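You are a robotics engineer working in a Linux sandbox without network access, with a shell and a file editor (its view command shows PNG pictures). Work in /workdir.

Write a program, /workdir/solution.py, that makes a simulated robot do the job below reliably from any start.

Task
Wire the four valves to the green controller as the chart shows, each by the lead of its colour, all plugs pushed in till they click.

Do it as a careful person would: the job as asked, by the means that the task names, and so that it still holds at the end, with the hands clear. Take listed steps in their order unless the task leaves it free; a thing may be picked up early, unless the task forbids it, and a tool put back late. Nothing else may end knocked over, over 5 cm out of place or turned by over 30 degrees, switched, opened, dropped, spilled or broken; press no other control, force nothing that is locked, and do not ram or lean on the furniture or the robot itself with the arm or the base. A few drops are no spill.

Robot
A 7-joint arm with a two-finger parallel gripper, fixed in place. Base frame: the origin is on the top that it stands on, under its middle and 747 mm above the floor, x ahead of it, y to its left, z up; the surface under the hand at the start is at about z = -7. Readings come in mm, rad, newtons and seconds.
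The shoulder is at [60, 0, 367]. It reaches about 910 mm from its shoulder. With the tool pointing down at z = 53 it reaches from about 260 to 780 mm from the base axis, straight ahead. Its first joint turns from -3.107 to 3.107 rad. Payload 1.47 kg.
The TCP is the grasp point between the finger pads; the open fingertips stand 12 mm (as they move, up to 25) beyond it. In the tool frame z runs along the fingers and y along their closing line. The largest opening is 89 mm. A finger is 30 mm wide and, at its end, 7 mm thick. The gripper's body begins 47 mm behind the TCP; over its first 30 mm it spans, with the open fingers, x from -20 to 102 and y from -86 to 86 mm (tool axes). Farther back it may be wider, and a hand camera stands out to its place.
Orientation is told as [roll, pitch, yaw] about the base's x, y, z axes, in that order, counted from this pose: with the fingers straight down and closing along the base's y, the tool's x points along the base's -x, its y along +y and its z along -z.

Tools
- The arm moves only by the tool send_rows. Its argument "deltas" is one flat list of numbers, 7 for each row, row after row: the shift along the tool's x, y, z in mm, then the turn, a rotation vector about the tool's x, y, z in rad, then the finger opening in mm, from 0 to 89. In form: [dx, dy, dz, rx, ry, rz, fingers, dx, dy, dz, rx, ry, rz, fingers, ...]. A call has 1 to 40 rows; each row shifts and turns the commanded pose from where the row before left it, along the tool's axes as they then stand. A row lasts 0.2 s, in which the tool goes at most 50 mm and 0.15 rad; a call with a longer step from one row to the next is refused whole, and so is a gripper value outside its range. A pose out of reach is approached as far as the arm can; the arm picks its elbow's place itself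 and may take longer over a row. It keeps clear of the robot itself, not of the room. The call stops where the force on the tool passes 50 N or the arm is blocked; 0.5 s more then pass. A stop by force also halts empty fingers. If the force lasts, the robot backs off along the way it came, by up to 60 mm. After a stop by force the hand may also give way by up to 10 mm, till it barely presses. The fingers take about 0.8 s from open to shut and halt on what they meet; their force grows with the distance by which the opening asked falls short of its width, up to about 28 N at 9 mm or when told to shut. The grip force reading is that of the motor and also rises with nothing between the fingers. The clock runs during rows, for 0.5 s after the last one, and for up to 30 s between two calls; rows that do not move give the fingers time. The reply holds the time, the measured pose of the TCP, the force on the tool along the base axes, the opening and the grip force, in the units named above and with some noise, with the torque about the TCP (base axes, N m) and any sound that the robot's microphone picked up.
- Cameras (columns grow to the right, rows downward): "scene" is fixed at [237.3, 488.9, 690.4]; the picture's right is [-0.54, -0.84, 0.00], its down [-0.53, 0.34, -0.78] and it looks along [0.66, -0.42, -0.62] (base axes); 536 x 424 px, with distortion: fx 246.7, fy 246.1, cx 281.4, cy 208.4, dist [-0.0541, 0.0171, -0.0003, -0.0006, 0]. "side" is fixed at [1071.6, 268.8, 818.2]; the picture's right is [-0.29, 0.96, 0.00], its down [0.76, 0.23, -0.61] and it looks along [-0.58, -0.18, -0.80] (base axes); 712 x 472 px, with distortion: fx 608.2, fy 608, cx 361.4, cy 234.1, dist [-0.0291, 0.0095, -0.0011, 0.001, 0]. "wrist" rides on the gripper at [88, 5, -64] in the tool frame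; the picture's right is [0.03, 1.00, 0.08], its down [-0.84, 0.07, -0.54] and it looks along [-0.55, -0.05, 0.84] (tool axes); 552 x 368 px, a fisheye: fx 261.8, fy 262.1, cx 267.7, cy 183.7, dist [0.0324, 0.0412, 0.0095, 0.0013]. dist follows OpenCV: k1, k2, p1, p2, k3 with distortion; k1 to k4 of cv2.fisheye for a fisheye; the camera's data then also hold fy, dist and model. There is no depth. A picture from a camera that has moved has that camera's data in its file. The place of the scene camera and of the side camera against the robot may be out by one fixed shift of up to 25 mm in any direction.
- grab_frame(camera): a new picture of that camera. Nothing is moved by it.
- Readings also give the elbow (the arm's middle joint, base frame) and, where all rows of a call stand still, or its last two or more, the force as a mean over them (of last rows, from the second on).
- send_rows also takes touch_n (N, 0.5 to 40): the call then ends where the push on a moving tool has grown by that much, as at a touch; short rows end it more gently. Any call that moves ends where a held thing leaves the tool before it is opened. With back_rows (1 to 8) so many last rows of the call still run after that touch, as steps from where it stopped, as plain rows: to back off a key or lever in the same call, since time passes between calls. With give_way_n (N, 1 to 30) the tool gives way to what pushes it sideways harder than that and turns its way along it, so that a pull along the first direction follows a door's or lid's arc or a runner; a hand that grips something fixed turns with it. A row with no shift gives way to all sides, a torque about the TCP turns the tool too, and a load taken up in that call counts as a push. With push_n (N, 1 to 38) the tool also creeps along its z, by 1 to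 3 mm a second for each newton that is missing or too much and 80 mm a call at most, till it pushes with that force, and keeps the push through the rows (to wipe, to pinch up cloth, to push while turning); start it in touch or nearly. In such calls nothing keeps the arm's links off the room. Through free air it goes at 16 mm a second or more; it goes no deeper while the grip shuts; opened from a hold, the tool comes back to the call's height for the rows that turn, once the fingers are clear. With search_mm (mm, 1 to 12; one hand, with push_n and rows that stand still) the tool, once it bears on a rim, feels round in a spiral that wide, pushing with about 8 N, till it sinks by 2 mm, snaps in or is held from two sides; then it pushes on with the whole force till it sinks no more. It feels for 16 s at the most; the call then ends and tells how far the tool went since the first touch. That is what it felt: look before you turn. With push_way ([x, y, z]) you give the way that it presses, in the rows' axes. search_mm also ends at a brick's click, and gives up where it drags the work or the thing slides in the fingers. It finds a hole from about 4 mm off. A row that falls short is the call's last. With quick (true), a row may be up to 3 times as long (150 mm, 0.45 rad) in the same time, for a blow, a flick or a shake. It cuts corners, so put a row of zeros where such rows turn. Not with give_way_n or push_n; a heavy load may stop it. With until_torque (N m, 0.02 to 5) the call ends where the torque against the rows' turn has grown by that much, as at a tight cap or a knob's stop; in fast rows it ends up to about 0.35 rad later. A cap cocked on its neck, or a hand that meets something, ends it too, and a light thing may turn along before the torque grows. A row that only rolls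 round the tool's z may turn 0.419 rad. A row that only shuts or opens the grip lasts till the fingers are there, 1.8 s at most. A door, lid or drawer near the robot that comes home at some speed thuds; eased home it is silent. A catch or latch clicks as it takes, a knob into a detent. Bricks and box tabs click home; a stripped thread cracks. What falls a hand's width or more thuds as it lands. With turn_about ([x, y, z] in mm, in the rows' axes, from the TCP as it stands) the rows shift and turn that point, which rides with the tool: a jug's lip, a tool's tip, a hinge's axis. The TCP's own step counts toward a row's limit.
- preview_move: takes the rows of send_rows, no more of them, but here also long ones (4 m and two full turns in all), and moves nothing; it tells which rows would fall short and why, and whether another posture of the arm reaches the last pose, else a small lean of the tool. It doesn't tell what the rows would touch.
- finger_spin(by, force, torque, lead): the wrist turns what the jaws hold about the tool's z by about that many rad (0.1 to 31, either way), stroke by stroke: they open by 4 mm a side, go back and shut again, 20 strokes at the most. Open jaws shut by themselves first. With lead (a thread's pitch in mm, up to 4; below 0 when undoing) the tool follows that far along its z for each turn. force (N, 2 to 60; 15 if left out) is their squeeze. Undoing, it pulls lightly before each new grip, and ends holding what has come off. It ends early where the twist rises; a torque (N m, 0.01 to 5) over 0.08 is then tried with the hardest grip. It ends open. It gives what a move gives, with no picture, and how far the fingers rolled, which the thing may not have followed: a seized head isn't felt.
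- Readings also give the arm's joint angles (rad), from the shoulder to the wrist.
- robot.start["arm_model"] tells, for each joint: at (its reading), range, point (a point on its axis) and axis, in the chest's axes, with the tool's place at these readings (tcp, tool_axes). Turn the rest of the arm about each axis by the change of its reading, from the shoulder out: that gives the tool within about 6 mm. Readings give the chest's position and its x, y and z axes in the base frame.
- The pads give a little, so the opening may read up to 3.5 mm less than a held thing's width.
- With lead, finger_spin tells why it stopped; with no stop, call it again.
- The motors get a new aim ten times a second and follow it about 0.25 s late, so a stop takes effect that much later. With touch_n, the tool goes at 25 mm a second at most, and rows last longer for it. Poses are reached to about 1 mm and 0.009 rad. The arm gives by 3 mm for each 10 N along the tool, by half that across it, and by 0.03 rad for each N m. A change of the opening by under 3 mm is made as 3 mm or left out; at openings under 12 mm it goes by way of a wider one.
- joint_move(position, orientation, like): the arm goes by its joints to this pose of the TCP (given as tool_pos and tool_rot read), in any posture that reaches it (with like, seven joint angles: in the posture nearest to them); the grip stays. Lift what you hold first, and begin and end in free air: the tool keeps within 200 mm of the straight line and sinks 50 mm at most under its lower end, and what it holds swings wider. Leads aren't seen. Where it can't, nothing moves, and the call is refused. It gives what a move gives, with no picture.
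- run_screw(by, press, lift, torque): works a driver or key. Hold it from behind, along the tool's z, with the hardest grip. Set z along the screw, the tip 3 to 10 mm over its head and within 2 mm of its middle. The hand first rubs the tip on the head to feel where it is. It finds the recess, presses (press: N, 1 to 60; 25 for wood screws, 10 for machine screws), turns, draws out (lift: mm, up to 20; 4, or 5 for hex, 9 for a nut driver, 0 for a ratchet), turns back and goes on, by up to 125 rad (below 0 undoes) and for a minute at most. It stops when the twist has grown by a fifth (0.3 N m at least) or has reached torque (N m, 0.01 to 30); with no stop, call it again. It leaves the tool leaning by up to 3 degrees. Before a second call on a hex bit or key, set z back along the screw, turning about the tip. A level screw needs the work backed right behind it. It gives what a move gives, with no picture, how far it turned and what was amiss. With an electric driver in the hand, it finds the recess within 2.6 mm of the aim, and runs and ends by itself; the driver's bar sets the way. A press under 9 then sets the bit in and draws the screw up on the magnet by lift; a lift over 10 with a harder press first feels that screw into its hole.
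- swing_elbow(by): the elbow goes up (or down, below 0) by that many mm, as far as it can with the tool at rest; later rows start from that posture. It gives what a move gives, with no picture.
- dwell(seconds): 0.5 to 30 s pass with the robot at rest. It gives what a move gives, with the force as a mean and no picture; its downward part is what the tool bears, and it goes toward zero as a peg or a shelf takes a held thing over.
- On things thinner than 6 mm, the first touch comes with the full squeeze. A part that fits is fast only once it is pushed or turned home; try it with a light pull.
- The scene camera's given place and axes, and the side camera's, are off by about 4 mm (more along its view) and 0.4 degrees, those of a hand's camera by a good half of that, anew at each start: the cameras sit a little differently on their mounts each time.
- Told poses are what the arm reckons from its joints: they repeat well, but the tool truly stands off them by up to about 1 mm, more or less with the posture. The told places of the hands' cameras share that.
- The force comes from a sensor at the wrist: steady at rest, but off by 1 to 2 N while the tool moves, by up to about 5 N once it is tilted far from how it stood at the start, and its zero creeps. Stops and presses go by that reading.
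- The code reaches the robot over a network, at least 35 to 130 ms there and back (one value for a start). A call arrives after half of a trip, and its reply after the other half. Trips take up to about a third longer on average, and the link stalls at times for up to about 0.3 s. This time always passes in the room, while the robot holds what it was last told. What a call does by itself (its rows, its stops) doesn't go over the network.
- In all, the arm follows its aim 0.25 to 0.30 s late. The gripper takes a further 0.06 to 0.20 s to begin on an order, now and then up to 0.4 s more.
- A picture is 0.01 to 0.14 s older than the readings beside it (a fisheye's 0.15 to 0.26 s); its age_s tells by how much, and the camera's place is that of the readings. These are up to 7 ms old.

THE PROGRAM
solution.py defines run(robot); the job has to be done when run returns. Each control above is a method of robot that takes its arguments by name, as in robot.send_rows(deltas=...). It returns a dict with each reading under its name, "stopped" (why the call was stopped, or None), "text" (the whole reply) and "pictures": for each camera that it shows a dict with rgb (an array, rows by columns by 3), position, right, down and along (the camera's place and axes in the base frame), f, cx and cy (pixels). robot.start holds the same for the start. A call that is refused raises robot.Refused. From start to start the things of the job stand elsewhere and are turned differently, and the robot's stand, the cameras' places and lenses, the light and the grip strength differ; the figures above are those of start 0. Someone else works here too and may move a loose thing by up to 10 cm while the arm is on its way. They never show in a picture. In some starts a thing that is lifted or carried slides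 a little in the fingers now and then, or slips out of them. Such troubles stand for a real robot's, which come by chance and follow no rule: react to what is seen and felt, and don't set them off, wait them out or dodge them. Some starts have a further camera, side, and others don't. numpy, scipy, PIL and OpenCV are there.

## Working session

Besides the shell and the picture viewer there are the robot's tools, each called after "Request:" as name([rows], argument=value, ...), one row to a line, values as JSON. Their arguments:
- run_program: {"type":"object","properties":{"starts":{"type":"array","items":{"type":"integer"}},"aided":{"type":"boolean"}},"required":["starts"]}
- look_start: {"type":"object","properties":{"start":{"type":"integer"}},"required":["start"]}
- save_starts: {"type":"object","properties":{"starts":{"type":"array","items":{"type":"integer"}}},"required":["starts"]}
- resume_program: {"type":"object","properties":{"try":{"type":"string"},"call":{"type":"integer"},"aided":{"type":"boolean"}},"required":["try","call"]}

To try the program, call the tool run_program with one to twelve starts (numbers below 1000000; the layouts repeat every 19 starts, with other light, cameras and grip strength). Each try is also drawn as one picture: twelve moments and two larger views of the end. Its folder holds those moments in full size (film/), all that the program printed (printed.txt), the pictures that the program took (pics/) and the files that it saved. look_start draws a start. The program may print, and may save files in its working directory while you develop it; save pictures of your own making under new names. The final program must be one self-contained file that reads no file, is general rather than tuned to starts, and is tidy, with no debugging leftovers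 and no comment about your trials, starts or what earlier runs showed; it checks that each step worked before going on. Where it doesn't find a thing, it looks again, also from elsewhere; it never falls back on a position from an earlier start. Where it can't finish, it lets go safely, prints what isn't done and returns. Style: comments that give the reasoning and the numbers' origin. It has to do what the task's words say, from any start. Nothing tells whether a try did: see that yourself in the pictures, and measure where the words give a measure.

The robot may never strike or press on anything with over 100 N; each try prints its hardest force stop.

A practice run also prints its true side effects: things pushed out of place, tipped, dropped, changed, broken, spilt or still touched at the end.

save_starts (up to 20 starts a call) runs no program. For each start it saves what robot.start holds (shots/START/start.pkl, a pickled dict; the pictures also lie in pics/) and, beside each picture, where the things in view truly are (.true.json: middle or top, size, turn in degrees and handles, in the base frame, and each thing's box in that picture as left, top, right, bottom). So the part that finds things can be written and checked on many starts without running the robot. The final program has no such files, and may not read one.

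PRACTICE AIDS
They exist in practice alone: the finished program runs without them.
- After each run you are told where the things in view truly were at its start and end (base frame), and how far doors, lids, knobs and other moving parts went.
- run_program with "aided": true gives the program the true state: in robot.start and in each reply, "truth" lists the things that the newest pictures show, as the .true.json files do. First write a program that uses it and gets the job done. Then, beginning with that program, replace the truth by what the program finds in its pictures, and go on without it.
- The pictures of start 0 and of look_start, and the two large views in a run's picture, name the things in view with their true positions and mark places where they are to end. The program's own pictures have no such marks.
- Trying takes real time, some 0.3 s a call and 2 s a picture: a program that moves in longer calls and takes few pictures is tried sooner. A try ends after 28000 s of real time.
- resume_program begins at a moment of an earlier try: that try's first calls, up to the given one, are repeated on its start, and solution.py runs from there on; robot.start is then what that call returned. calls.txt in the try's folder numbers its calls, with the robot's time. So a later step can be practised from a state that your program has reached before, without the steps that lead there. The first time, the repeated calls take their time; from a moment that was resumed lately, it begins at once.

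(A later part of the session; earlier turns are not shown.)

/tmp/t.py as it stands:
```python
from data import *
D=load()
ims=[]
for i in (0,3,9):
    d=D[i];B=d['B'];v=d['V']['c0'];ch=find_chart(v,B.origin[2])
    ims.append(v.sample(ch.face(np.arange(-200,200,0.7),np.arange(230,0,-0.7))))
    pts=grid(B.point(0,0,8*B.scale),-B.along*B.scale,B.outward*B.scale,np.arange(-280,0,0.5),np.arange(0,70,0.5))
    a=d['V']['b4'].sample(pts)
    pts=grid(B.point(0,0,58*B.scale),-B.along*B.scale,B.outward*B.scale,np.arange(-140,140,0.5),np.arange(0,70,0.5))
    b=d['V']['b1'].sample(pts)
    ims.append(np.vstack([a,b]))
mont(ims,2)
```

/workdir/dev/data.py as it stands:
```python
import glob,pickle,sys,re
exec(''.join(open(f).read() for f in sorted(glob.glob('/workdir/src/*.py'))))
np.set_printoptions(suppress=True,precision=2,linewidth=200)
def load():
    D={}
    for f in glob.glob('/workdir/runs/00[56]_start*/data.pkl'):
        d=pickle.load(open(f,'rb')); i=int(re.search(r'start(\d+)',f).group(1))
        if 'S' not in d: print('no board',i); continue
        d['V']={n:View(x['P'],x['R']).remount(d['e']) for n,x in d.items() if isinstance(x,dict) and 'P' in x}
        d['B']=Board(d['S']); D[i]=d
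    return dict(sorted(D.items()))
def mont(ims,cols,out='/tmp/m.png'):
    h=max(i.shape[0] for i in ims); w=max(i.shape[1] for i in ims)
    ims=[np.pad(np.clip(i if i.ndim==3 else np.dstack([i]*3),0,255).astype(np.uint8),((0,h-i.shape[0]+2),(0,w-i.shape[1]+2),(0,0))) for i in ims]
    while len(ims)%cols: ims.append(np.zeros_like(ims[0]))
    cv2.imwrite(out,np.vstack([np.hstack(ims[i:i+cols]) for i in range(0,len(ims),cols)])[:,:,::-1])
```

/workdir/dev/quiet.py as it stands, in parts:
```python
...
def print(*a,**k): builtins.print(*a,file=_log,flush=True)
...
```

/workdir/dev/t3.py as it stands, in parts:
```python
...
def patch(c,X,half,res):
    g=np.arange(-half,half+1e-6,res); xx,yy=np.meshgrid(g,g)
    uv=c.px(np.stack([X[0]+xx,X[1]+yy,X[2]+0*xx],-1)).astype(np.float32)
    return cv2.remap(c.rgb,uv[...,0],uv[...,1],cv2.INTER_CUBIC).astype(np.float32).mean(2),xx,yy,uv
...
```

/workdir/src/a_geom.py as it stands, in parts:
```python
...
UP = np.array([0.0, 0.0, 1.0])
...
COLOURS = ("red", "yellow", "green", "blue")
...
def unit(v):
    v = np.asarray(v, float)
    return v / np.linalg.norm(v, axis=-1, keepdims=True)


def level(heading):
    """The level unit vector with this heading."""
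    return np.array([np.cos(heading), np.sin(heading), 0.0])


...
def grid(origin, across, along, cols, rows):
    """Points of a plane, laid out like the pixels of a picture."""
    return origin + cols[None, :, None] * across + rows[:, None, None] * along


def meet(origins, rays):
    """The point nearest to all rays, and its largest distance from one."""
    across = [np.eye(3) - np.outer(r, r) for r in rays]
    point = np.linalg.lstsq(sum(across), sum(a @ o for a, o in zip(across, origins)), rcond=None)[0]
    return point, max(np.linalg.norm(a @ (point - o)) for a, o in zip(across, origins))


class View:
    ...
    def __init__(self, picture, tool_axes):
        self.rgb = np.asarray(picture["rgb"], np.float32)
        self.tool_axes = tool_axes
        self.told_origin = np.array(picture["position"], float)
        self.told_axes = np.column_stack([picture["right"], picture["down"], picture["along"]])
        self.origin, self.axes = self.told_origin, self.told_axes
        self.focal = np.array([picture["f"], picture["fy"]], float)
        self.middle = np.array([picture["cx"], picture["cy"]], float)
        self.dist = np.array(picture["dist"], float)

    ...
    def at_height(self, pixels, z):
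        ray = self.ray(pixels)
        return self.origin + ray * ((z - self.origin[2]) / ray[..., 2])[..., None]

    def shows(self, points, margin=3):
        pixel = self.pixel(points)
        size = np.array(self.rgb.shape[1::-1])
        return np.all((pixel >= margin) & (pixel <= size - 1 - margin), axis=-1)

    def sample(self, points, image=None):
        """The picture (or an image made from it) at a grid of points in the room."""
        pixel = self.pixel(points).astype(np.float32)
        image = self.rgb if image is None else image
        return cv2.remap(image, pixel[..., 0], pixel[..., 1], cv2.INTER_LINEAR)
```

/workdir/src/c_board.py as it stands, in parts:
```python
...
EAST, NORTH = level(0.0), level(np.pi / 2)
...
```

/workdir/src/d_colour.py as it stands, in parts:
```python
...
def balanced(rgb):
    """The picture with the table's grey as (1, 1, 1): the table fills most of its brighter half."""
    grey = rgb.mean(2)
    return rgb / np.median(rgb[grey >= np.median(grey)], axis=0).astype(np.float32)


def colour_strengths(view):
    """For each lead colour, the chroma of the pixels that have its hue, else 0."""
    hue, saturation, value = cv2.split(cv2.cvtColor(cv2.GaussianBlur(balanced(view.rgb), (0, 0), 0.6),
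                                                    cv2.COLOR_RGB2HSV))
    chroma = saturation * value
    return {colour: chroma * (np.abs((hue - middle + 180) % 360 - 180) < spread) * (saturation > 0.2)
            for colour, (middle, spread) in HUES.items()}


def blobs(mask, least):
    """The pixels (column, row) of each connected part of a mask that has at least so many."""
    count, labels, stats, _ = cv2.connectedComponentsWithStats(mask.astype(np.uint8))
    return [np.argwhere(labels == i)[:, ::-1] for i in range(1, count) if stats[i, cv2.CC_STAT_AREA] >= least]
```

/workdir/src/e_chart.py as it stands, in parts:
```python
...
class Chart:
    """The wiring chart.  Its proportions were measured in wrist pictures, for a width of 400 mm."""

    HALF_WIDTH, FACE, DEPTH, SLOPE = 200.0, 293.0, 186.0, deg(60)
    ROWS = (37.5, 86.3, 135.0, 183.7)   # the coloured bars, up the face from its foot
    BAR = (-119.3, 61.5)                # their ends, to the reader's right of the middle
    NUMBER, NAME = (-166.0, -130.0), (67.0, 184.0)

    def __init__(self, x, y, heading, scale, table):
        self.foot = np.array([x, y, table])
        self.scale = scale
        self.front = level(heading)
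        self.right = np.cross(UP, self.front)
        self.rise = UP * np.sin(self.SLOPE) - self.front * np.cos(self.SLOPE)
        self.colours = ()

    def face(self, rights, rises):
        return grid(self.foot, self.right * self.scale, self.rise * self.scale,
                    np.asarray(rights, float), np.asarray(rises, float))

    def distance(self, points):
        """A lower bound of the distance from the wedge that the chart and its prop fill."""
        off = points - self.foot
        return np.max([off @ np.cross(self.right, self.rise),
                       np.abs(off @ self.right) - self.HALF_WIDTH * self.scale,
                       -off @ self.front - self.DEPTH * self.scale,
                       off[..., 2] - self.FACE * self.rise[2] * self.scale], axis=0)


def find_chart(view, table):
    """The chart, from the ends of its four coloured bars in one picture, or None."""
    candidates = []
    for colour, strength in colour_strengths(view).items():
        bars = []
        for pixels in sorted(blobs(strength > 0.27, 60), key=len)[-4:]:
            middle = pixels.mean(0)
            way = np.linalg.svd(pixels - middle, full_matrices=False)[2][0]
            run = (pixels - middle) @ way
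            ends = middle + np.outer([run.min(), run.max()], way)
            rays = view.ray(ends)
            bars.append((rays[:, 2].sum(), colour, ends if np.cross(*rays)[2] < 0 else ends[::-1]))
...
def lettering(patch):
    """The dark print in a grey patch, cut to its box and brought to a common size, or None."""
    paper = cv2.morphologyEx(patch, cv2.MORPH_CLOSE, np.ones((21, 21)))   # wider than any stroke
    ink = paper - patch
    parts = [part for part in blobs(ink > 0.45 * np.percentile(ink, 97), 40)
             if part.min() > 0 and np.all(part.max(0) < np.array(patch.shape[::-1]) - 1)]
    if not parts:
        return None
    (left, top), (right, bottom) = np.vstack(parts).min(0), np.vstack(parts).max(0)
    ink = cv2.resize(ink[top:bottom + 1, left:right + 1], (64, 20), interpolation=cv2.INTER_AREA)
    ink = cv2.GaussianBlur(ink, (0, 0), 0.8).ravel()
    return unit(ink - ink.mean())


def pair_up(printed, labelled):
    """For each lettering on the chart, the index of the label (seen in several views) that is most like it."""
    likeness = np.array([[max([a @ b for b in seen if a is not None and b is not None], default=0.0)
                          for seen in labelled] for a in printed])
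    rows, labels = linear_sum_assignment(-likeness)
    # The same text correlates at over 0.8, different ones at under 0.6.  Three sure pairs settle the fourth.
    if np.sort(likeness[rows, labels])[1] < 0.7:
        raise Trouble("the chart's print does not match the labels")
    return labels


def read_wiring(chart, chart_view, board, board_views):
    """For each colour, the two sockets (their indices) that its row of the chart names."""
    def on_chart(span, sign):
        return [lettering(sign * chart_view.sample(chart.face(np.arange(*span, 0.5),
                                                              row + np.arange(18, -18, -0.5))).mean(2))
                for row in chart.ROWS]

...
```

View /tmp/m.png

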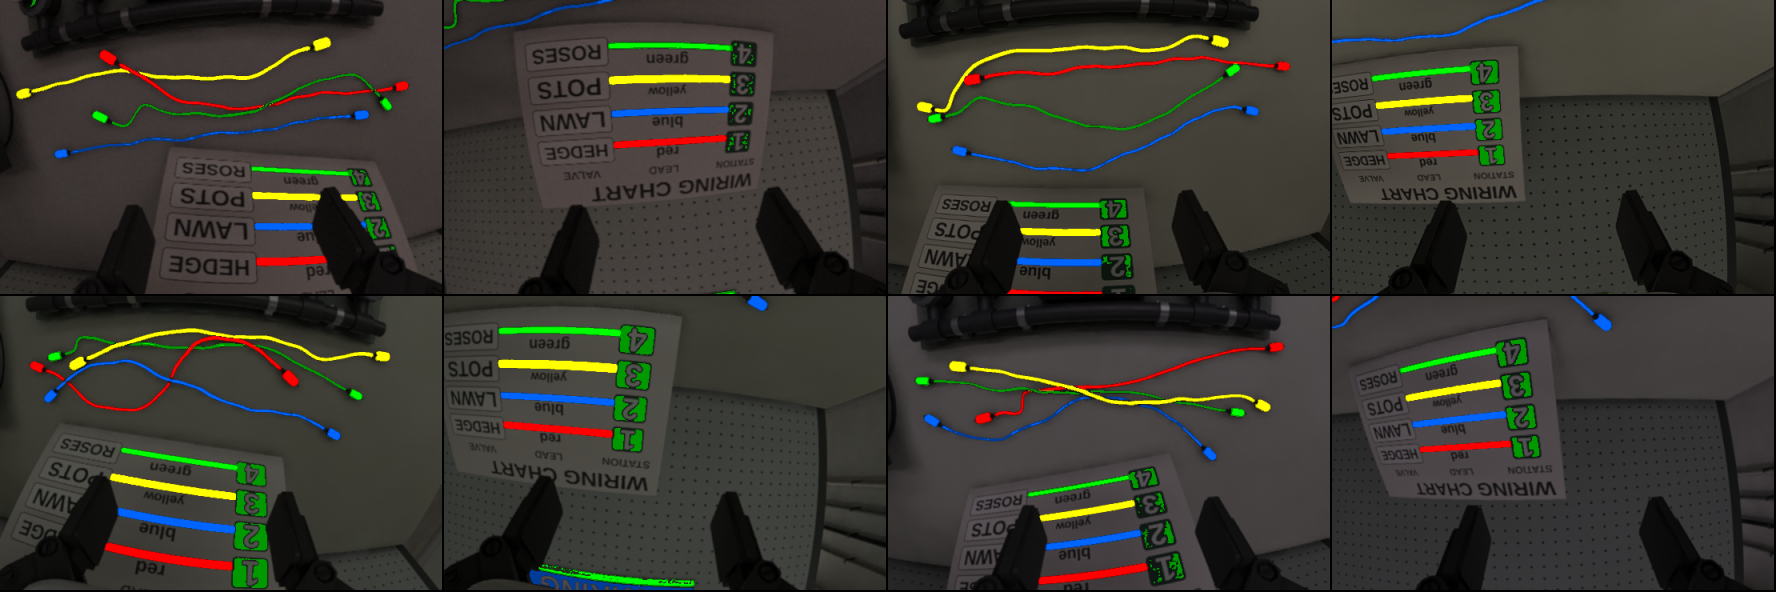

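```bash
cd /workdir/dev; cp /tmp/t.py x.py; python3 x.py
```

```text
(no output)
```

View /tmp/m.png

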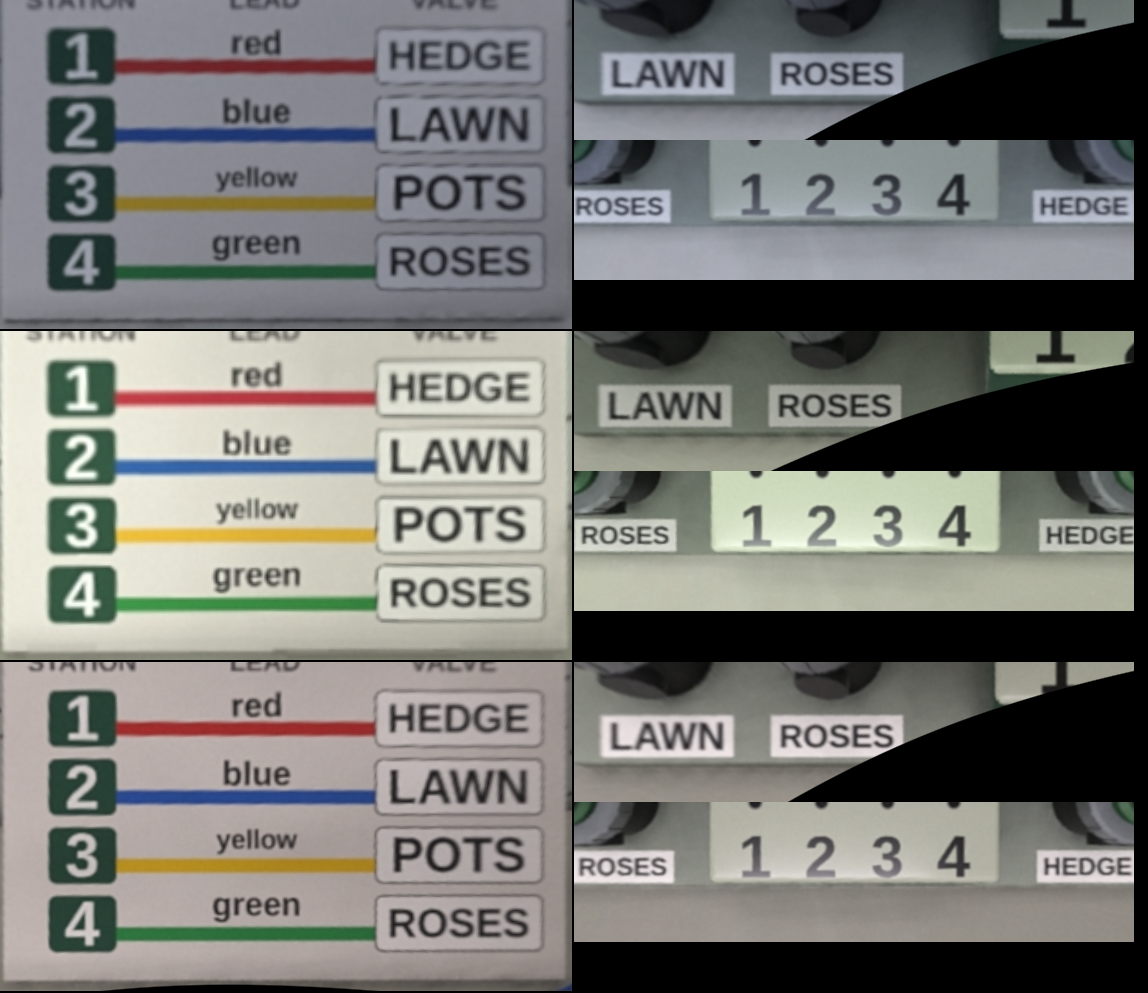

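```bash
cd /workdir; python3 - <<'E'
s=open('src/e_chart.py').read()
s=s.replace("NUMBER, NAME = (-166.0, -130.0), (67.0, 184.0)","NUMBER, NAME = (-163.0, -123.0), (67.0, 179.0)   # the boxes at their ends, centred 7 mm higher")
s=s.replace("row + np.arange(18, -18, -0.5)","row + np.arange(25, -11, -0.5)")
open('src/e_chart.py','w').write(s)
E
cd dev; cat > x.py <<'E'
from data import *
import data
D=load()
def pair_up2(printed, labelled):
    L = np.array([[max([a @ b for b in seen if a is not None and b is not None], default=0.0) for seen in labelled] for a in printed])
    r,c=linear_sum_assignment(-L); M=L.copy(); M[r,c]=0
    print('   ',L[r,c],M.max().round(2),end='')
    return c
data.pair_up=pair_up2
for i,d in D.items():
  for n in ('c0','c1'):
    B=d['B'];v=d['V'][n];ch=find_chart(v,B.origin[2])
    print(i,n,end='')
    w=read_wiring(ch,v,B,[d['V'][f'b{k}'] for k in range(7)])
    print(w=={'green':[2,6],'yellow':[0,3],'blue':[4,7],'red':[1,5]})
E
python3 x.py
```

```text
0 c0    [0.97 0.99 0.96 0.96] 0.36    [0.97 0.98 0.97 0.97] 0.64True
0 c1    [0.97 0.99 0.98 0.95] 0.32    [0.93 0.95 0.93 0.98] 0.65True
1 c0    [0.19 0.99 0.97 0.97] 0.35    [0.   0.99 0.98 0.99] 0.62True
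1 c1    [0.98 0.98 0.97 0.98] 0.35    [0.   0.98 0.98 0.99] 0.63True
2 c0    [0.98 0.98 0.97 0.95] 0.35    [0.96 0.97 0.97 0.98] 0.63True
2 c1    [0.98 0.97 0.98 0.97] 0.35    [0.92 0.96 0.94 0.98] 0.66True
3 c0    [0.98 0.98 0.97 0.97] 0.33    [0.98 0.97 0.96 0.99] 0.68True
3 c1    [0.97 0.97 0.98 0.97] 0.34    [0.96 0.98 0.95 0.98] 0.67True
4 c0    [0.21 0.97 0.94 0.95] 0.36    [0.99 0.99 0.99 0.99] 0.62True
4 c1    [0.97 0.97 0.98 0.97] 0.35    [0.   0.98 0.98 0.99] 0.64True
5 c0    [0.98 0.99 0.97 0.96] 0.35    [0.99 0.99 0.98 0.98] 0.64True
5 c1    [0.97 0.99 0.98 0.96] 0.36    [0.98 0.98 0.97 0.98] 0.63True
6 c0    [0.97 0.99 0.98 0.98] 0.34    [0.99 0.99 0.99 0.98] 0.61True
6 c1    [0.99 0.98 0.98 0.97] 0.34    [0.99 0.97 0.98 0.99] 0.64True
7 c0    [0.08 0.97 0.99 0.97] 0.64    [0.98 0.99 0.97 0.98] 0.64True
7 c1    [0.98 0.98 0.99 0.97] 0.34    [0.98 0.98 0.99 0.99] 0.65True
8 c0    [0.97 0.98 0.94 0.95] 0.34    [0.96 0.97 0.94 0.98] 0.66True
8 c1    [0.97 0.98 0.97 0.96] 0.34    [0.   0.95 0.96 0.97] 0.68True
9 c0    [0.23 0.98 0.97 0.98] 0.35    [0.   0.98 0.98 0.98] 0.65True
9 c1    [0.97 0.98 0.98 0.95] 0.36    [0.   0.98 0.98 0.98] 0.65True
10 c0    [0.22 0.98 0.98 0.97] 0.36    [0.99 0.98 0.99 0.99] 0.63True
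10 c1    [0.98 0.98 0.97 0.98] 0.34    [0.   0.99 0.98 0.99] 0.67True
11 c0    [0.19 0.98 0.98 0.97] 0.37    [1.   0.98 0.99 0.99] 0.64True
11 c1    [0.97 0.98 0.98 0.97] 0.39    [0.99 0.99 0.99 0.99] 0.65True
12 c0    [0.95 0.97 0.91 0.92] 0.34    [0.97 0.98 0.99 0.99] 0.64True
12 c1    [0.97 0.99 0.97 0.97] 0.35    [0.   0.98 0.98 0.99] 0.62True
13 c0    [0.22 0.99 0.96 0.96] 0.36    [0.98 0.97 0.96 0.99] 0.62True
13 c1    [0.99 0.99 0.98 0.97] 0.33    [0.   0.97 0.96 0.98] 0.66True
14 c0    [0.21 0.98 0.97 0.97] 0.38    [0.98 0.98 0.98 0.98] 0.61True
14 c1    [0.97 0.98 0.98 0.97] 0.34    [0.97 0.98 0.98 0.99] 0.65True
16 c0    [0.94 0.97 0.93 0.91] 0.35    [0.95 0.98 0.94 0.97] 0.66True
16 c1    [0.98 0.98 0.96 0.96] 0.34    [0.96 0.96 0.94 0.96] 0.69True
17 c0    [0.98 0.98 0.95 0.95] 0.34    [0.99 0.99 0.99 0.99] 0.63True
17 c1    [0.98 0.97 0.98 0.97] 0.34    [0.98 0.98 0.98 0.98] 0.62True
18 c0    [0.98 0.98 0.99 0.97] 0.34    [0.   0.98 0.98 0.99] 0.64True
18 c1    [0.97 0.99 0.99 0.94] 0.35    [0.95 0.98 0.97 0.98] 0.65True
```

```bash
cd /workdir/dev; cat > x.py <<'E'
from data import *
D=load(); ims=[]
for i,n in ((1,'c0'),(4,'c0'),(7,'c0'),(9,'c0'),(12,'c1')):
    d=D[i];B=d['B'];v=d['V'][n];ch=find_chart(v,B.origin[2])
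    for row in ch.ROWS[:2]:
      r=[]
      for span,sg in ((ch.NAME,1),(ch.NUMBER,-1)):
        p=v.sample(ch.face(np.arange(*span,0.5),row+np.arange(25,-11,-.5))).mean(2)
        ink=cv2.morphologyEx(sg*p, cv2.MORPH_CLOSE, np.ones((21, 21)))-sg*p
        r.append(np.vstack([p,255*(ink>0.45*np.percentile(ink,97))]))
      ims.append(np.hstack(r))
mont(ims,4)
E
python3 x.py
```

```text
(no output)
```

View /tmp/m.png

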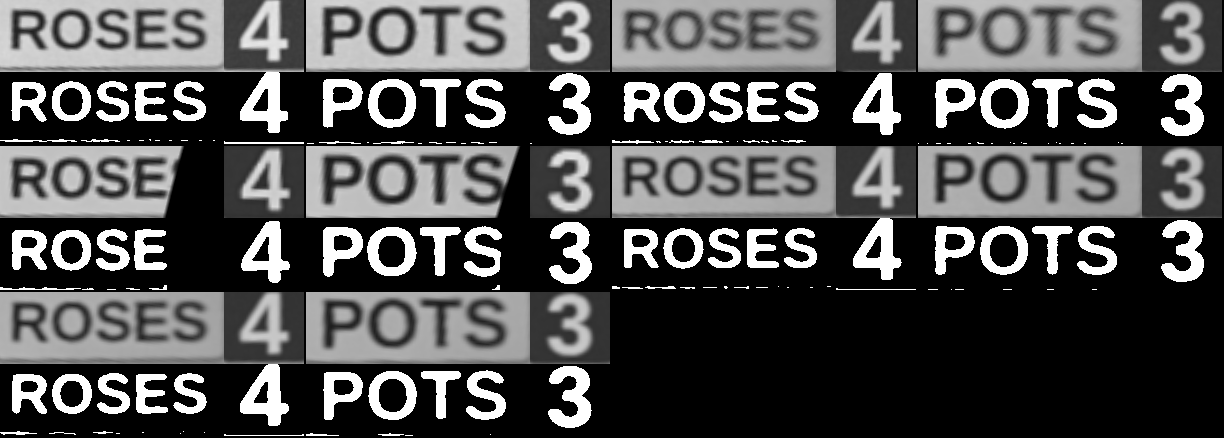

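```bash
cd /workdir; python3 - <<'E'
s=open('src/e_chart.py').read()
s=s.replace("row + np.arange(25, -11, -0.5)","row + np.arange(27.5, -10, -0.5)").replace("centred 7 mm higher","centred 9 mm higher")
s=s.replace("if part.min() > 0 and np.all(part.max(0) < np.array(patch.shape[::-1]) - 1)]","if part.min() > 0 and np.all(part.max(0) < np.array(patch.shape[::-1]) - 1) and np.ptp(part[:, 1]) > 10]")
s=s.replace("The same text correlates at over 0.8, different ones at under 0.6.","The same text correlates at over 0.9, different ones at under 0.7.").replace("[1] < 0.7:","[1] < 0.8:")
open('src/e_chart.py','w').write(s)
E
cd dev; cat > x.py <<'E'
from data import *
import data
D=load()
def pair_up2(printed, labelled):
    L = np.array([[max([a @ b for b in seen if a is not None and b is not None], default=0.0) for seen in labelled] for a in printed])
    r,c=linear_sum_assignment(-L); M=L.copy(); M[r,c]=0
    print(' ',L[r,c].min().round(2),M.max().round(2),end='')
    return c
data.pair_up=pair_up2
for i,d in D.items():
  for n in ('c0','c1'):
    B=d['B'];v=d['V'][n];ch=find_chart(v,B.origin[2])
    print('|',i,n,end='')
    w=read_wiring(ch,v,B,[d['V'][f'b{k}'] for k in range(7)])
    print('',w=={'green':[2,6],'yellow':[0,3],'blue':[4,7],'red':[1,5]},end=' ')
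E
python3 x.py; cat t3.py | head -80; ls ../runs/006_start0
```

```text
| 0 c0  0.96 0.36  0.97 0.64 True | 0 c1  0.95 0.32  0.93 0.66 True | 1 c0  0.97 0.35  0.98 0.63 True | 1 c1  0.97 0.35  0.98 0.63 True | 2 c0  0.95 0.35  0.96 0.63 True | 2 c1  0.97 0.35  0.92 0.66 True | 3 c0  0.97 0.33  0.96 0.63 True | 3 c1  0.97 0.34  0.96 0.65 True | 4 c0  0.94 0.36  0.99 0.62 True | 4 c1  0.97 0.36  0.98 0.64 True | 5 c0  0.96 0.35  0.98 0.63 True | 5 c1  0.96 0.36  0.97 0.63 True | 6 c0  0.97 0.34  0.98 0.61 True | 6 c1  0.97 0.34  0.97 0.64 True | 7 c0  0.08 0.64  0.98 0.64 True | 7 c1  0.97 0.34  0.98 0.65 True | 8 c0  0.94 0.34  0.95 0.64 True | 8 c1  0.96 0.35  0.94 0.68 True | 9 c0  0.97 0.36  0.98 0.65 True | 9 c1  0.95 0.36  0.97 0.65 True | 10 c0  0.97 0.54  0.97 0.63 True | 10 c1  0.97 0.54  0.98 0.67 True | 11 c0  0.97 0.37  0.99 0.64 True | 11 c1  0.97 0.39  0.99 0.65 True | 12 c0  0.91 0.34  0.97 0.64 True | 12 c1  0.97 0.35  0.96 0.62 True | 13 c0  0.96 0.36  0.96 0.63 True | 13 c1  0.97 0.33  0.95 0.66 True | 14 c0  0.97 0.38  0.97 0.61 True | 14 c1  0.97 0.34  0.97 0.62 True | 16 c0  0.91 0.35  0.95 0.65 True | 16 c1  0.96 0.34  0.94 0.66 True | 17 c0  0.95 0.34  0.99 0.63 True | 17 c1  0.97 0.34  0.98 0.62 True | 18 c0  0.97 0.34  0.97 0.64 True | 18 c1  0.94 0.35  0.95 0.66 True from base import *
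from scipy.optimize import least_squares
names='s0 s2 b0 b1 b2 c0 c1 c2 d0 d1 d2 p3 p4'.split()
Ps={n:pickle.load(open(f'../runs/003_start0/{n}.pkl','rb')) for n in names}
S=np.array([[254.8,141.5,77],[337,147.6,77],[435,158.6,54],[468,160,54],[501,162,54],[534,163.7,54],[633.5,165,77],[712,168,77]])
def patch(c,X,half,res):
    g=np.arange(-half,half+1e-6,res); xx,yy=np.meshgrid(g,g)
    uv=c.px(np.stack([X[0]+xx,X[1]+yy,X[2]+0*xx],-1)).astype(np.float32)
    return cv2.remap(c.rgb,uv[...,0],uv[...,1],cv2.INTER_CUBIC).astype(np.float32).mean(2),xx,yy,uv
def dot(c,X):
    g,xx,yy,uv=patch(c,X,16,.5)
    if uv.min()<0 or uv[...,0].max()>551 or uv[...,1].max()>367: return
    gs=cv2.GaussianBlur(g,(0,0),2); k=np.zeros((31,31),np.uint8); cv2.circle(k,(15,15),14,1,1)
    r=(cv2.erode(gs,k)-gs); r[np.hypot(xx,yy)>8]=0
    i=np.unravel_index(r.argmax(),r.shape)
    if r[i]<12: return
    p=np.array([xx[i],yy[i]])
    for _ in range(3):
        d=np.hypot(xx-p[0],yy-p[1]); bg=np.median(g[(d>5.5)&(d<7.5)]); w=np.clip(bg-g-0.3*r[i],0,0.4*r[i])*(d<5.5)
        p=np.array([(w*xx).sum(),(w*yy).sum()])/w.sum()
    return c.px(X+[*p,0])
for it in range(2):
    obs=[(n,j,dot(Cam(P),S[j])) for n,P in Ps.items() for j in range(8)]; obs=[o for o in obs if o[2] is not None]
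    for cal in (0,1):
        def res(v,ret=False):
            r=[]
            for n,j,uv in obs:
                c=Cam(Ps[n]); R=Ps[n]['tR']
                c.o=c.o+cal*R@v[24:27]; c.M=R@Rot.from_rotvec(cal*v[27:30]).as_matrix()@R.T@c.M
                r+=list((c.px(v[3*j:3*j+3])-uv)/.4)
            return np.r_[r,v[24:27]/2.5,v[27:30]/.004]
        f=least_squares(res,np.r_[S.ravel(),np.zeros(6)],x_scale=np.r_[np.ones(27),[.002]*3])
        if it: print(cal,len(obs),np.sqrt(np.mean(f.fun[:-6]**2))*.4,f.x[24:].round(4));print(f.x[:24].reshape(8,3).round(1))
    S=f.x[:24].reshape(8,3)
for n in names: print(n,[(j,*np.round(f.fun[2*i:2*i+2]*.4,1).tolist()) for i,(m,j,_) in enumerate(obs) if m==n])
calls.txt
data.pkl
film
film.png
log.txt
pics
printed.txt
solution.py
```

```bash
cd /workdir/dev; cat > x.py <<'E'
from data import *
D=load(); ims=[]
for i,d in D.items():
    B=d['B']; pts=grid(UP*(B.origin[2]+5),EAST,NORTH,np.arange(50.,950,2),np.arange(260.,-260,-2))
    acc=0;ws=0
    for n in ('s0','s1','s2'):
        v=d['V'][n]; w=v.shows(pts)/np.linalg.norm(pts-v.origin,axis=2)**30*1e70
        acc=acc+v.sample(pts,balanced(v.rgb))*w[...,None]; ws=ws+w
    im=np.clip(acc/(ws[...,None]+1e-99)*170,0,255).astype(np.uint8).copy(); cv2.putText(im,str(i),(5,20),0,.7,(255,255,255),2); ims.append(im)
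mont(ims,4)
E
python3 x.py
```

```text
(no output)
```

View /tmp/m.png

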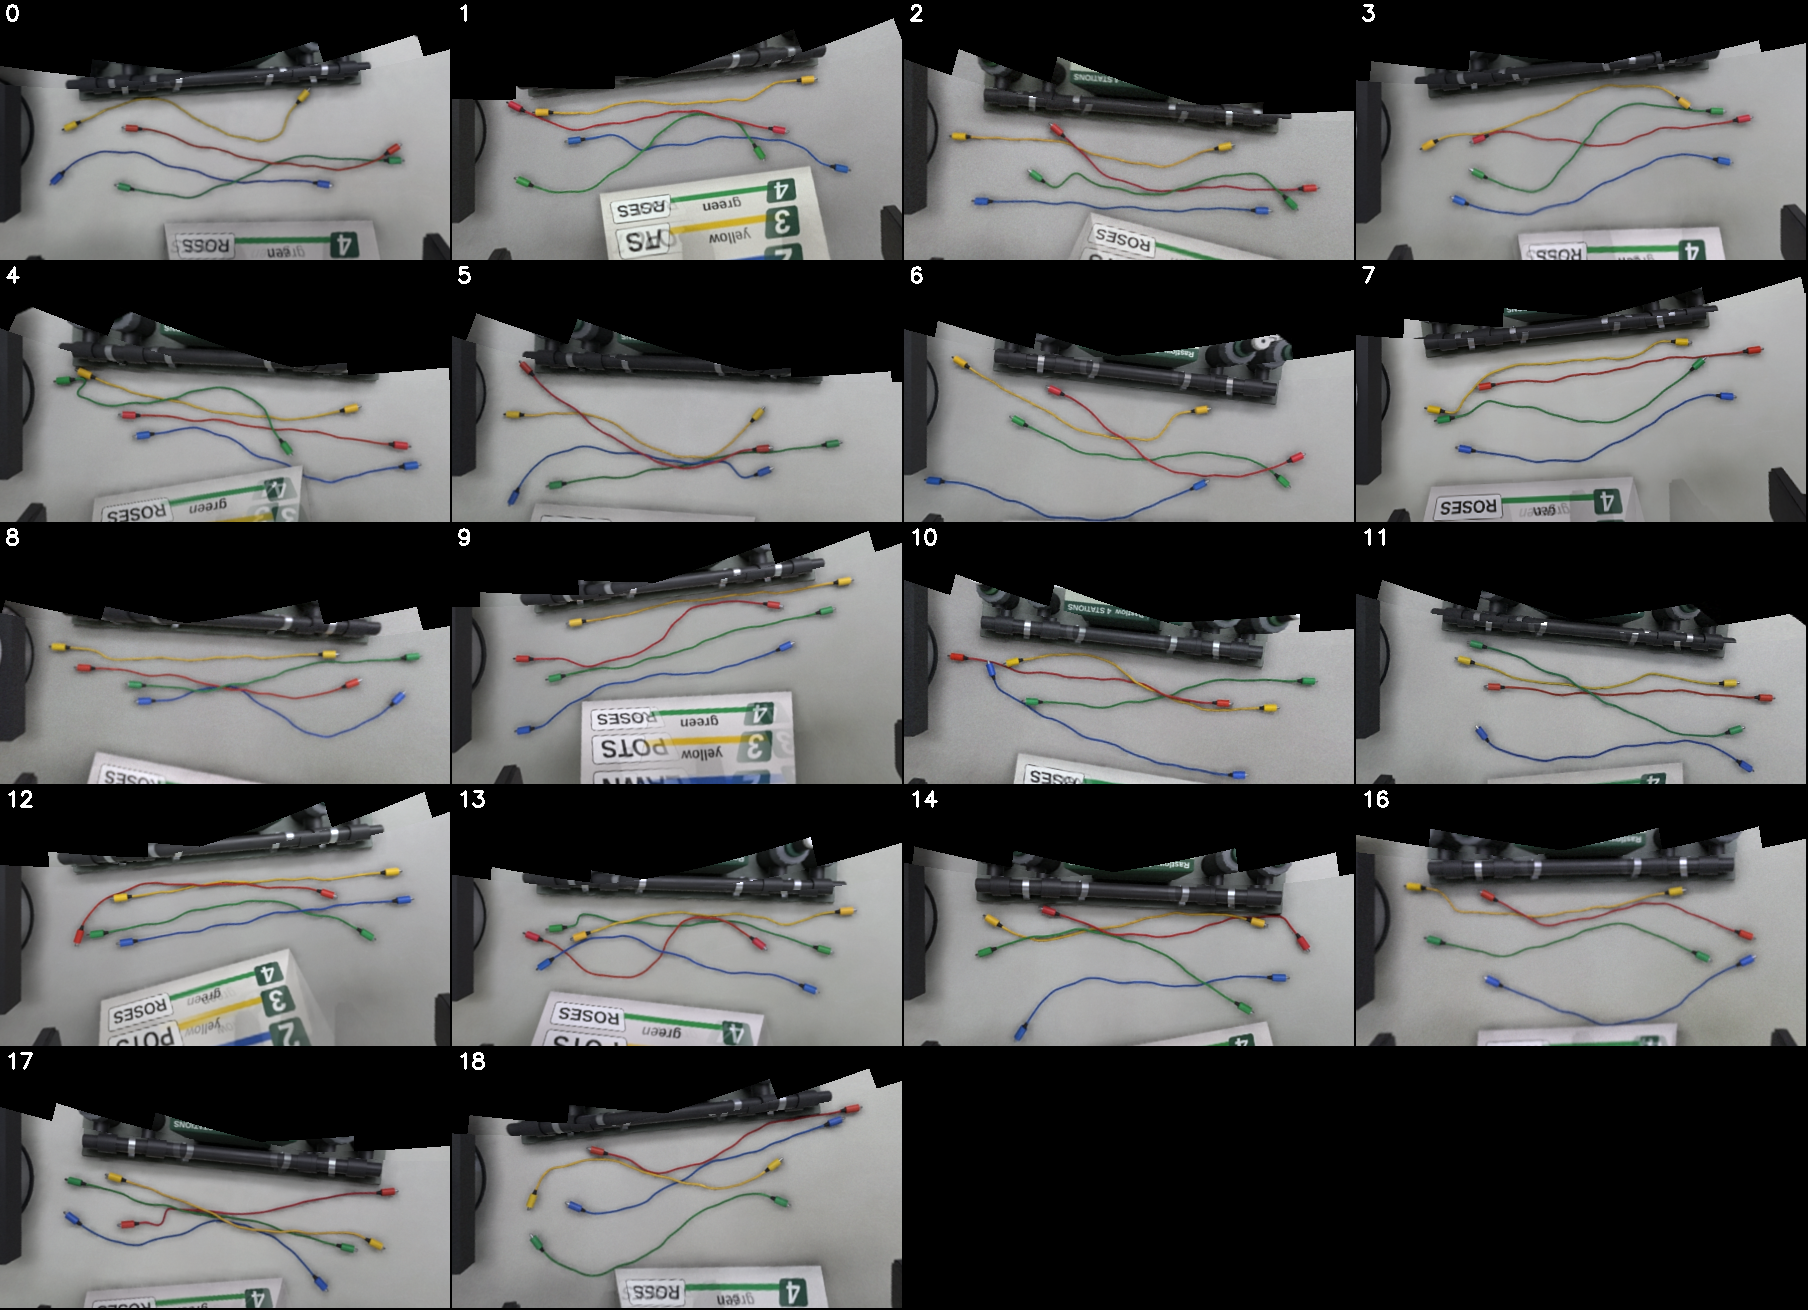

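```bash
cd /workdir; python3 - <<'E'
s=open('src/a_geom.py').read()
s=s.replace("""        self.tool_axes = tool_axes
""","""        self.colours = colour_strengths(self.rgb)
        self.tool_axes = tool_axes
""")
open('src/a_geom.py','w').write(s)
s=open('src/d_colour.py').read()
s=s.replace("def colour_strengths(view):","def colour_strengths(rgb):")
s=s.replace("""    hue, saturation, value = cv2.split(cv2.cvtColor(cv2.GaussianBlur(balanced(view.rgb), (0, 0), 0.6),
                                                    cv2.COLOR_RGB2HSV))""","""    hue, saturation, value = cv2.split(cv2.cvtColor(cv2.GaussianBlur(balanced(rgb), (0, 0), 0.6), cv2.COLOR_RGB2HSV))""")
open('src/d_colour.py','w').write(s)
s=open('src/e_chart.py').read()
s=s.replace("colour_strengths(view).items()","view.colours.items()")
open('src/e_chart.py','w').write(s)
E
cat > src/f_plugs.py <<'E'
# ------------------------------------------------------------------- plugs

# A plug as measured in close wrist pictures, for a board of scale 1: its coloured body, the pin
# in front of that and the black boot behind it.
PLUG_LENGTH, PLUG_WIDTH, PIN_LENGTH, BOOT_LENGTH = 24.0, 13.6, 5.0, 9.0
CORD_WIDTH = 4.0
CORD_CHROMA, PLUG_CHROMA = 0.13, 0.22   # a thin cord is paled by the blur; the controller's green stays under 0.2


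@dataclass
class Plug:
    colour: str
    middle: np.ndarray   # of the coloured body
    way: np.ndarray      # from the cord to the pin


@dataclass
class Outline:
    """What one view shows of a plug: the ray to its middle, and its long way and size as angles."""
    view: View
    ray: np.ndarray
    way: np.ndarray
    length: float
    width: float


def disc(radius):
    return cv2.getStructuringElement(cv2.MORPH_ELLIPSE, (2 * round(radius) + 1,) * 2)


def outline_at(view, colour, point):
    """The outline of the thick coloured thing that is seen at this point, or None."""
    mm, ray = 0.5, unit(point - view.origin)
    steps = np.arange(-32, 32.1, mm)
    across = unit(np.cross(view.axes[:, 1], ray))
    points = grid(point, across, np.cross(ray, across), steps, steps)   # square on, so that nothing is skewed
    strength = view.sample(points, view.colours[colour])
    near = np.linalg.norm(points - point, axis=2) < 6
    full = np.percentile(strength[near], 75)
    if full < PLUG_CHROMA:
        return None
    # Closing bridges a gleam or a cord that lies across; opening takes cords away.
    mask = cv2.morphologyEx((strength > 0.4 * full).astype(np.uint8), cv2.MORPH_CLOSE, disc(3 / mm))
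    labels = cv2.connectedComponents(cv2.morphologyEx(mask, cv2.MORPH_OPEN, disc(4.5 / mm)))[1]
    if not labels[near].any():
        return None
    body = points[labels == np.bincount(labels[near])[1:].argmax() + 1]
    if not view.shows(body).all() or np.linalg.norm(body - point, axis=1).max() > 31:
        return None
    middle = body.mean(0)
    ways = np.linalg.svd(body - middle, full_matrices=False)[2]
    length, width = np.ptp(body @ ways[:2].T, axis=0) / np.linalg.norm(middle - view.origin)
    return Outline(view, unit(middle - view.origin), ways[0], length, width)


def outlines_in(view, colour, table):
    """The outlines of all things of this colour that are thicker than two cords."""
    mask = cv2.morphologyEx((view.colours[colour] > CORD_CHROMA).astype(np.uint8), cv2.MORPH_CLOSE, disc(2))
    depth = cv2.distanceTransform(mask, cv2.DIST_L2, 5)
    found = []
    for pixels in blobs((depth == cv2.dilate(depth, disc(6))) & (depth > 2), 1):
        pixel = pixels[len(pixels) // 2]
        point = view.at_height(pixel, table + PLUG_WIDTH / 2)
        half_width = depth[pixel[1], pixel[0]] * np.linalg.norm(point - view.origin) / view.focal[0]
        if view.ray(pixel)[2] < -0.4 and CORD_WIDTH < half_width < 1.5 * PLUG_WIDTH:
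            outline = outline_at(view, colour, point)
            if outline and all(np.linalg.norm(outline.ray - other.ray) > outline.width / 2 for other in found):
                found.append(outline)
    return found


def plug_from(colour, middle, outlines):
    """The plug whose axis lies along all these outlines."""
    # Each outline puts the axis into a plane; a round one tells little.  In doubt the plug lies level.
    planes = [np.cross(o.ray, o.way) * (o.length / o.width - 1) for o in outlines] + [0.15 * UP]
    way = np.linalg.svd(np.array(planes))[2][2]

    def cord_side(sign):
        """The boot is black and the cord goes on behind it; ahead of the pin there is neither."""
        side = unit(np.cross(way, outlines[0].ray))
        boot = grid(middle, side, sign * way, np.arange(-1.0, 2), PLUG_LENGTH / 2 + np.arange(3.0, BOOT_LENGTH + 1))
        cord = grid(middle, side, sign * way, np.arange(-6.0, 7), PLUG_LENGTH / 2 + BOOT_LENGTH + np.arange(3.0, 12))
        return sum(np.minimum(o.view.sample(cord, o.view.colours[colour]).max(1) / CORD_CHROMA, 1).mean()
                   - 2 * o.view.sample(boot).mean() / np.median(o.view.rgb) for o in outlines)

    return Plug(colour, middle, way if cord_side(-1) > cord_side(1) else -way)


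def find_plugs(views, colour, board):
    """All plugs of this colour that at least two of the views agree on, the best seen first."""
    table, width = board.origin[2], PLUG_WIDTH * board.scale
    outlines = [outline for view in views for outline in outlines_in(view, colour, table)]

    def agreeing(point):
        ranges = [np.linalg.norm(point - o.view.origin) for o in outlines]
        return [o for o, far in zip(outlines, ranges)
                if np.linalg.norm(o.view.origin + far * o.ray - point) < 3.5
                and 0.75 < o.width * far / width < 1.3 and o.length * far / width < 2.4]

    plugs = []
    while True:
        points = [meet([a.view.origin, b.view.origin], [a.ray, b.ray])[0]
                  for a, b in itertools.combinations(outlines, 2) if a.view is not b.view]
        group = max((agreeing(point) for point in points if table < point[2] < table + 160), key=len, default=[])
        if len(group) < 2:
            return plugs
        plugs.append(plug_from(colour, meet([o.view.origin for o in group], [o.ray for o in group])[0], group))
        outlines = [o for o in outlines if all(o is not used for used in group)]


E
cd dev; cat > x.py <<'E'
from data import *
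import time
D=load()
print(D[0]['s1']['truth'][:3] if isinstance(D[0]['s1']['truth'],list) else D[0]['s1']['truth'])
E
python3 x.py | cut -c1-1500
```

```text
[{'name': 'red lead', 'centre': [576.0, -49.0, -3.0], 'corners': [[815.0, -51.0, 1.0], [818.0, -48.0, 1.0], [332.0, 3.0, 0.0], [332.0, 3.0, 0.0]], 'top_z': 1.0}, {'name': 'red plug', 'centre': [839.0, -35.0, 0.0], 'size': [14.0, 14.0, 33.0], 'yaw': -64.0, 'tilt': 88, 'foot_top_z': [-9.0, 10.0]}, {'name': 'red plug', 'centre': [308.0, 5.0, 0.0], 'size': [14.0, 14.0, 33.0], 'yaw': 86.0, 'tilt': 90, 'foot_top_z': [-9.0, 8.0]}]
```

```bash
cd /workdir/dev; cat > x.py <<'E'
from data import *
import time
D=load(); E=[]
for i,d in D.items():
    B=d['B']; vs=[d['V'][n] for n in ('s0','s1','s2')]; t0=time.time()
    ch=find_chart(d['V']['c0'],B.origin[2])
    T={}
    for n in ('s0','s1','s2'):
        for t in d[n]['truth'] or []:
            if t['name'].endswith('plug'): T[(t['name'].split()[0],t['centre'][0]>500)]=np.array(t['centre'])
    s=''
    for c in COLOURS:
        P=find_plugs(vs,c,B); s+=f' {c[0]}{len(P)}'
        for p in P:
            t=T.get((c,p.middle[0]>500))
            if t is None: s+='?'; continue
            e=p.middle+4.5*B.scale*p.way-t
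            if np.linalg.norm(e)>3: s+=f'[{p.middle.round()} e{e.round(1)} ch{ch.distance(p.middle):.0f}]'
            else: E.append([e@p.way,e@np.cross(UP,p.way),e[2],np.degrees(p.way[2])])
    print(i,s,round(time.time()-t0,1))
E=np.array(E);print(len(E),E.mean(0),E.std(0),np.abs(E).max(0))
E
python3 x.py | cut -c1-500
```

```text
0  r2[[313.   5.   3.] e[ 0.2 -0.   3.2] ch165][[834. -36.   3.] e[-1.   1.5  3.2] ch126] y2 g2[[837. -59.   4.] e[-1.   1.4  3.7] ch107] b2[[ 696. -106.    3.] e[-0.4  1.6  3.2] ch67] 0.5
1  r1[[703.   2.   9.] e[-0.2  2.   4.8] ch70] y2[[231.  36.   8.] e[-0.   0.2  4.1] ch152][[760. 101.  10.] e[-0.8  1.6  5.5] ch150] g2[[ 193. -101.    6.] e[0.7 1.9 2.5] ch147] b2[[827. -74.   8.] e[0.2 3.1 4.1] ch60][[294. -19.   9.] e[-0.1  1.   4.9] ch98] 0.8
2  r2[[ 858. -114.    8.] e[-0.7 -1.2  4.3] ch135] y2[[691. -32.   8.] e[-0.2 -2.1  4. ] ch170][[162. -12.   7.] e[ 0.2 -1.1  3. ] ch284] g2[[ 822. -145.    6.] e[ 0.4 -3.7  1.9] ch100] b2[[ 206. -140.    7.] e[-0.1  0.1  3.4] ch211][[ 764. -158.    9.] e[-0.5 -1.5  4.5] ch79] 0.6
3  r2[[821.  25.  11.] e[-0.9  3.   9.3] ch193] y2[[705.  55.   8.] e[0.8 0.9 6. ] ch220] g2[[293. -83.   4.] e[2.3 2.  1.8] ch106][[768.  40.  11.] e[-0.2  2.4  8.3] ch206] b2[[ 256. -136.    4.] e[1.7 2.2 1.4] ch113][[782. -57.  11.] e[-0.5  4.8  9. ] ch122] 0.6
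4  r2[[307. -44.   4.] e[0.4 1.8 4. ] ch134][[ 848. -105.    4.] e[1.1 1.9 4.4] ch196] y2[[220.  38.   4.] e[0.4 1.7 3.5] ch215][[751. -32.   4.] e[1.3 1.1 4.2] ch110] g2[[178.  23.   4.] e[ 0.3 -0.3  3.4] ch208] b2[[335. -84.   4.] e[0.5 2.  3.6] ch96][[ 868. -144.    4.] e[1.2 2.3 4.1] ch210] 1.0
5  r2[[ 671. -111.   10.] e[-0.5  1.9  3.2] ch122] y2 g2[[ 809. -101.   10.] e[0.2 1.6 3.6] ch141] b2[[ 673. -156.   10.] e[-0.6  1.8  2.8] ch83] 0.6
6  r2[[350.   4.   8.] e[-0.1  0.5  4.6] ch227][[ 834. -128.    8.] e[-0.1  0.9  3.6] ch168] y2[[644. -35.   8.] e[ 0.9 -0.1  4.4] ch199][[163.  61.   7.] e[0.  1.4 4.3] ch273] g2[[279. -56.   8.] e[0.7 1.8 5.1] ch174] b2[[ 641. -183.    7.] e[0.  0.7 3.5] ch70][[ 112. -174.    8.] e[0.1 3.3 4.7] ch137] 0.7
7  r2[[307.  12.   9.] e[-0.2  0.8  5.4] ch169][[844.  85.   8.] e[0.5 1.2 4.4] ch247] y2[[700. 100.   9.] e[-0.   0.   4.2] ch233][[206. -33.   9.] e[-0.2  1.7  4.6] ch132] g2[[733.  58.   7.] e[-0.  2.  3.] ch195][[225. -53.   8.] e[-1.   1.4  3.4] ch115] b2[[ 268. -111.    8.] e[-0.8  2.4  4.3] ch63][[790.  -7.   9.] e[0.5 0.9 4.6] ch190] 0.6
8  r2[[218. -26.   9.] e[-0.3  0.9  3.1] ch137][[753. -57.   9.] e[1.  1.3 3.3] ch203] y2[[707.  -0.  11.] e[-0.1  0.9  4.7] ch244] g2[[320. -60.  10.] e[0.1 0.7 3.6] ch126][[871.  -5.  10.] e[0.3 1.5 4.5] ch268] b2[[338. -92.   9.] e[0.5 1.7 3.4] ch102] 0.8
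9  r2[[692.  98.   2.] e[ 0.8 -0.7  4.2] ch150][[192.  -7.   2.] e[0.6 0.7 4.3] ch112] y2[[297.  64.   3.] e[ 0.6 -0.   4.8] ch136][[832. 145.   2.] e[ 1.3 -0.1  4.2] ch186] g2[[256. -45.   3.] e[-0.2  0.7  4.6] ch50][[797.  87.   2.] e[1.  0.2 4.4] ch137] b2[[716.  17.   2.] e[0.4 1.2 4.3] ch80][[ 194. -148.    3.] e[0.  2.3 4.6] ch117] 0.9
10  r2[[687. -97.   5.] e[0.  1.5 4.6] ch143][[157.  -5.   4.] e[-0.2  0.2  3.9] ch148] y2[[ 780. -106.    4.] e[-0.3  1.9  4.3] ch148][[267. -16.   4.] e[-0.3 -0.3  4.2] ch153] g2[[305. -94.   3.] e[-0.6  1.6  3.3] ch91][[856. -54.   5.] e[-1.   1.3  4.7] ch204] b2[[ 719. -238.    4.] e[-0.8  3.6  3.8] ch26] 0.9
11  r2[[325. -64.   8.] e[-0.1  1.5  4.2] ch159][[866. -86.   9.] e[0.6 1.4 4.7] ch173] y2[[267. -11.   9.] e[-0.6  0.8  5. ] ch209][[796. -58.   8.] e[0.5 0.7 4.3] ch132] g2[[ 807. -150.    6.] e[0.8 2.1 2.6] ch109][[291.  19.   9.] e[-0.8  0.6  4.8] ch234] b2 0.7
12  r2[[704.  45.   6.] e[-0.3 -0.3  3.2] ch100] y2[[291.  38.   7.] e[-0.8  0.4  4.1] ch164][[831.  89.   7.] e[-1.   0.4  4. ] ch234] g2[[244. -34.   7.] e[-0.6  1.6  3.7] ch115] b2[[302. -50.   7.] e[-0.3  1.3  4. ] ch88][[854.  34.   7.] e[-0.8  1.6  4. ] ch242] 0.8
13  r2[[212. -39.  10.] e[0.5 1.6 3.3] ch92] y2[[306. -39.  11.] e[0.1 0.1 3.9] ch101][[837.  10.  11.] e[ 0.3 -0.3  3.6] ch197] g2[[258. -24.  11.] e[0.6 0.6 4.1] ch110] b2 1.1
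14  r2[[339.  11.   5.] e[-1.9  1.4  2.7] ch255] y2[[226.  -7.   3.] e[-2.6  1.7  1. ] ch256][[756. -13.   7.] e[ 0.5 -1.1  5.4] ch172] g2[[ 731. -180.    7.] e[-0.1  1.4  5. ] ch33][[213. -70.   5.] e[-1.9 -0.9  3.1] ch205] b2[[ 798. -121.    7.] e[-0.3  0.9  5.4] ch74] 1.1
16  r2[[313.  43.   2.] e[0.6 2.2 4. ] ch233][[827. -36.   4.] e[-0.9  2.   6.1] ch154] y2[[167.  59.   2.] e[-0.6  0.6  3.7] ch250][[689.  49.   4.] e[-0.1  1.2  6.3] ch232] g2[[207. -46.   2.] e[0.6 2.4 3.6] ch158][[742. -79.   4.] e[0.1 2.4 5.6] ch119] b2[[ 323. -127.    1.] e[0.4 2.5 3.4] ch86][[829. -86.   3.] e[-1.   3.1  5.3] ch138] 0.7
17  r2[[305. -91.   5.] e[-0.9  0.6  3.7] ch114][[824. -27.   5.] e[-0.6  0.5  3.9] ch217] y2[[280.   2.   6.] e[-0.3  1.2  4.7] ch196][[ 799. -130.    4.] e[-0.2  0.7  3.2] ch187] g2[[ 744. -137.    4.] e[-0.5  1.5  3.2] ch131][[201.  -6.   5.] e[0.2 1.  4.3] ch194] b2[[195. -78.   4.] e[0.5 2.  2.9] ch131] 0.8
18  r2[[339.  55.   5.] e[0.4 0.2 4.1] ch205][[847. 138.   6.] e[ 0.  -1.   5.3] ch273] y2[[693.  29.   5.] e[-0.7  0.9  3.5] ch179] g2[[707. -45.   5.] e[0.6 0.  4.2] ch115] b2[[813. 114.   6.] e[-0.1  0.4  4.9] ch252] 0.7
33 [ 0.64 -0.1   1.7  -0.38] [0.91 0.69 0.87 2.23] [2.46 1.72 2.87 5.28]
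```

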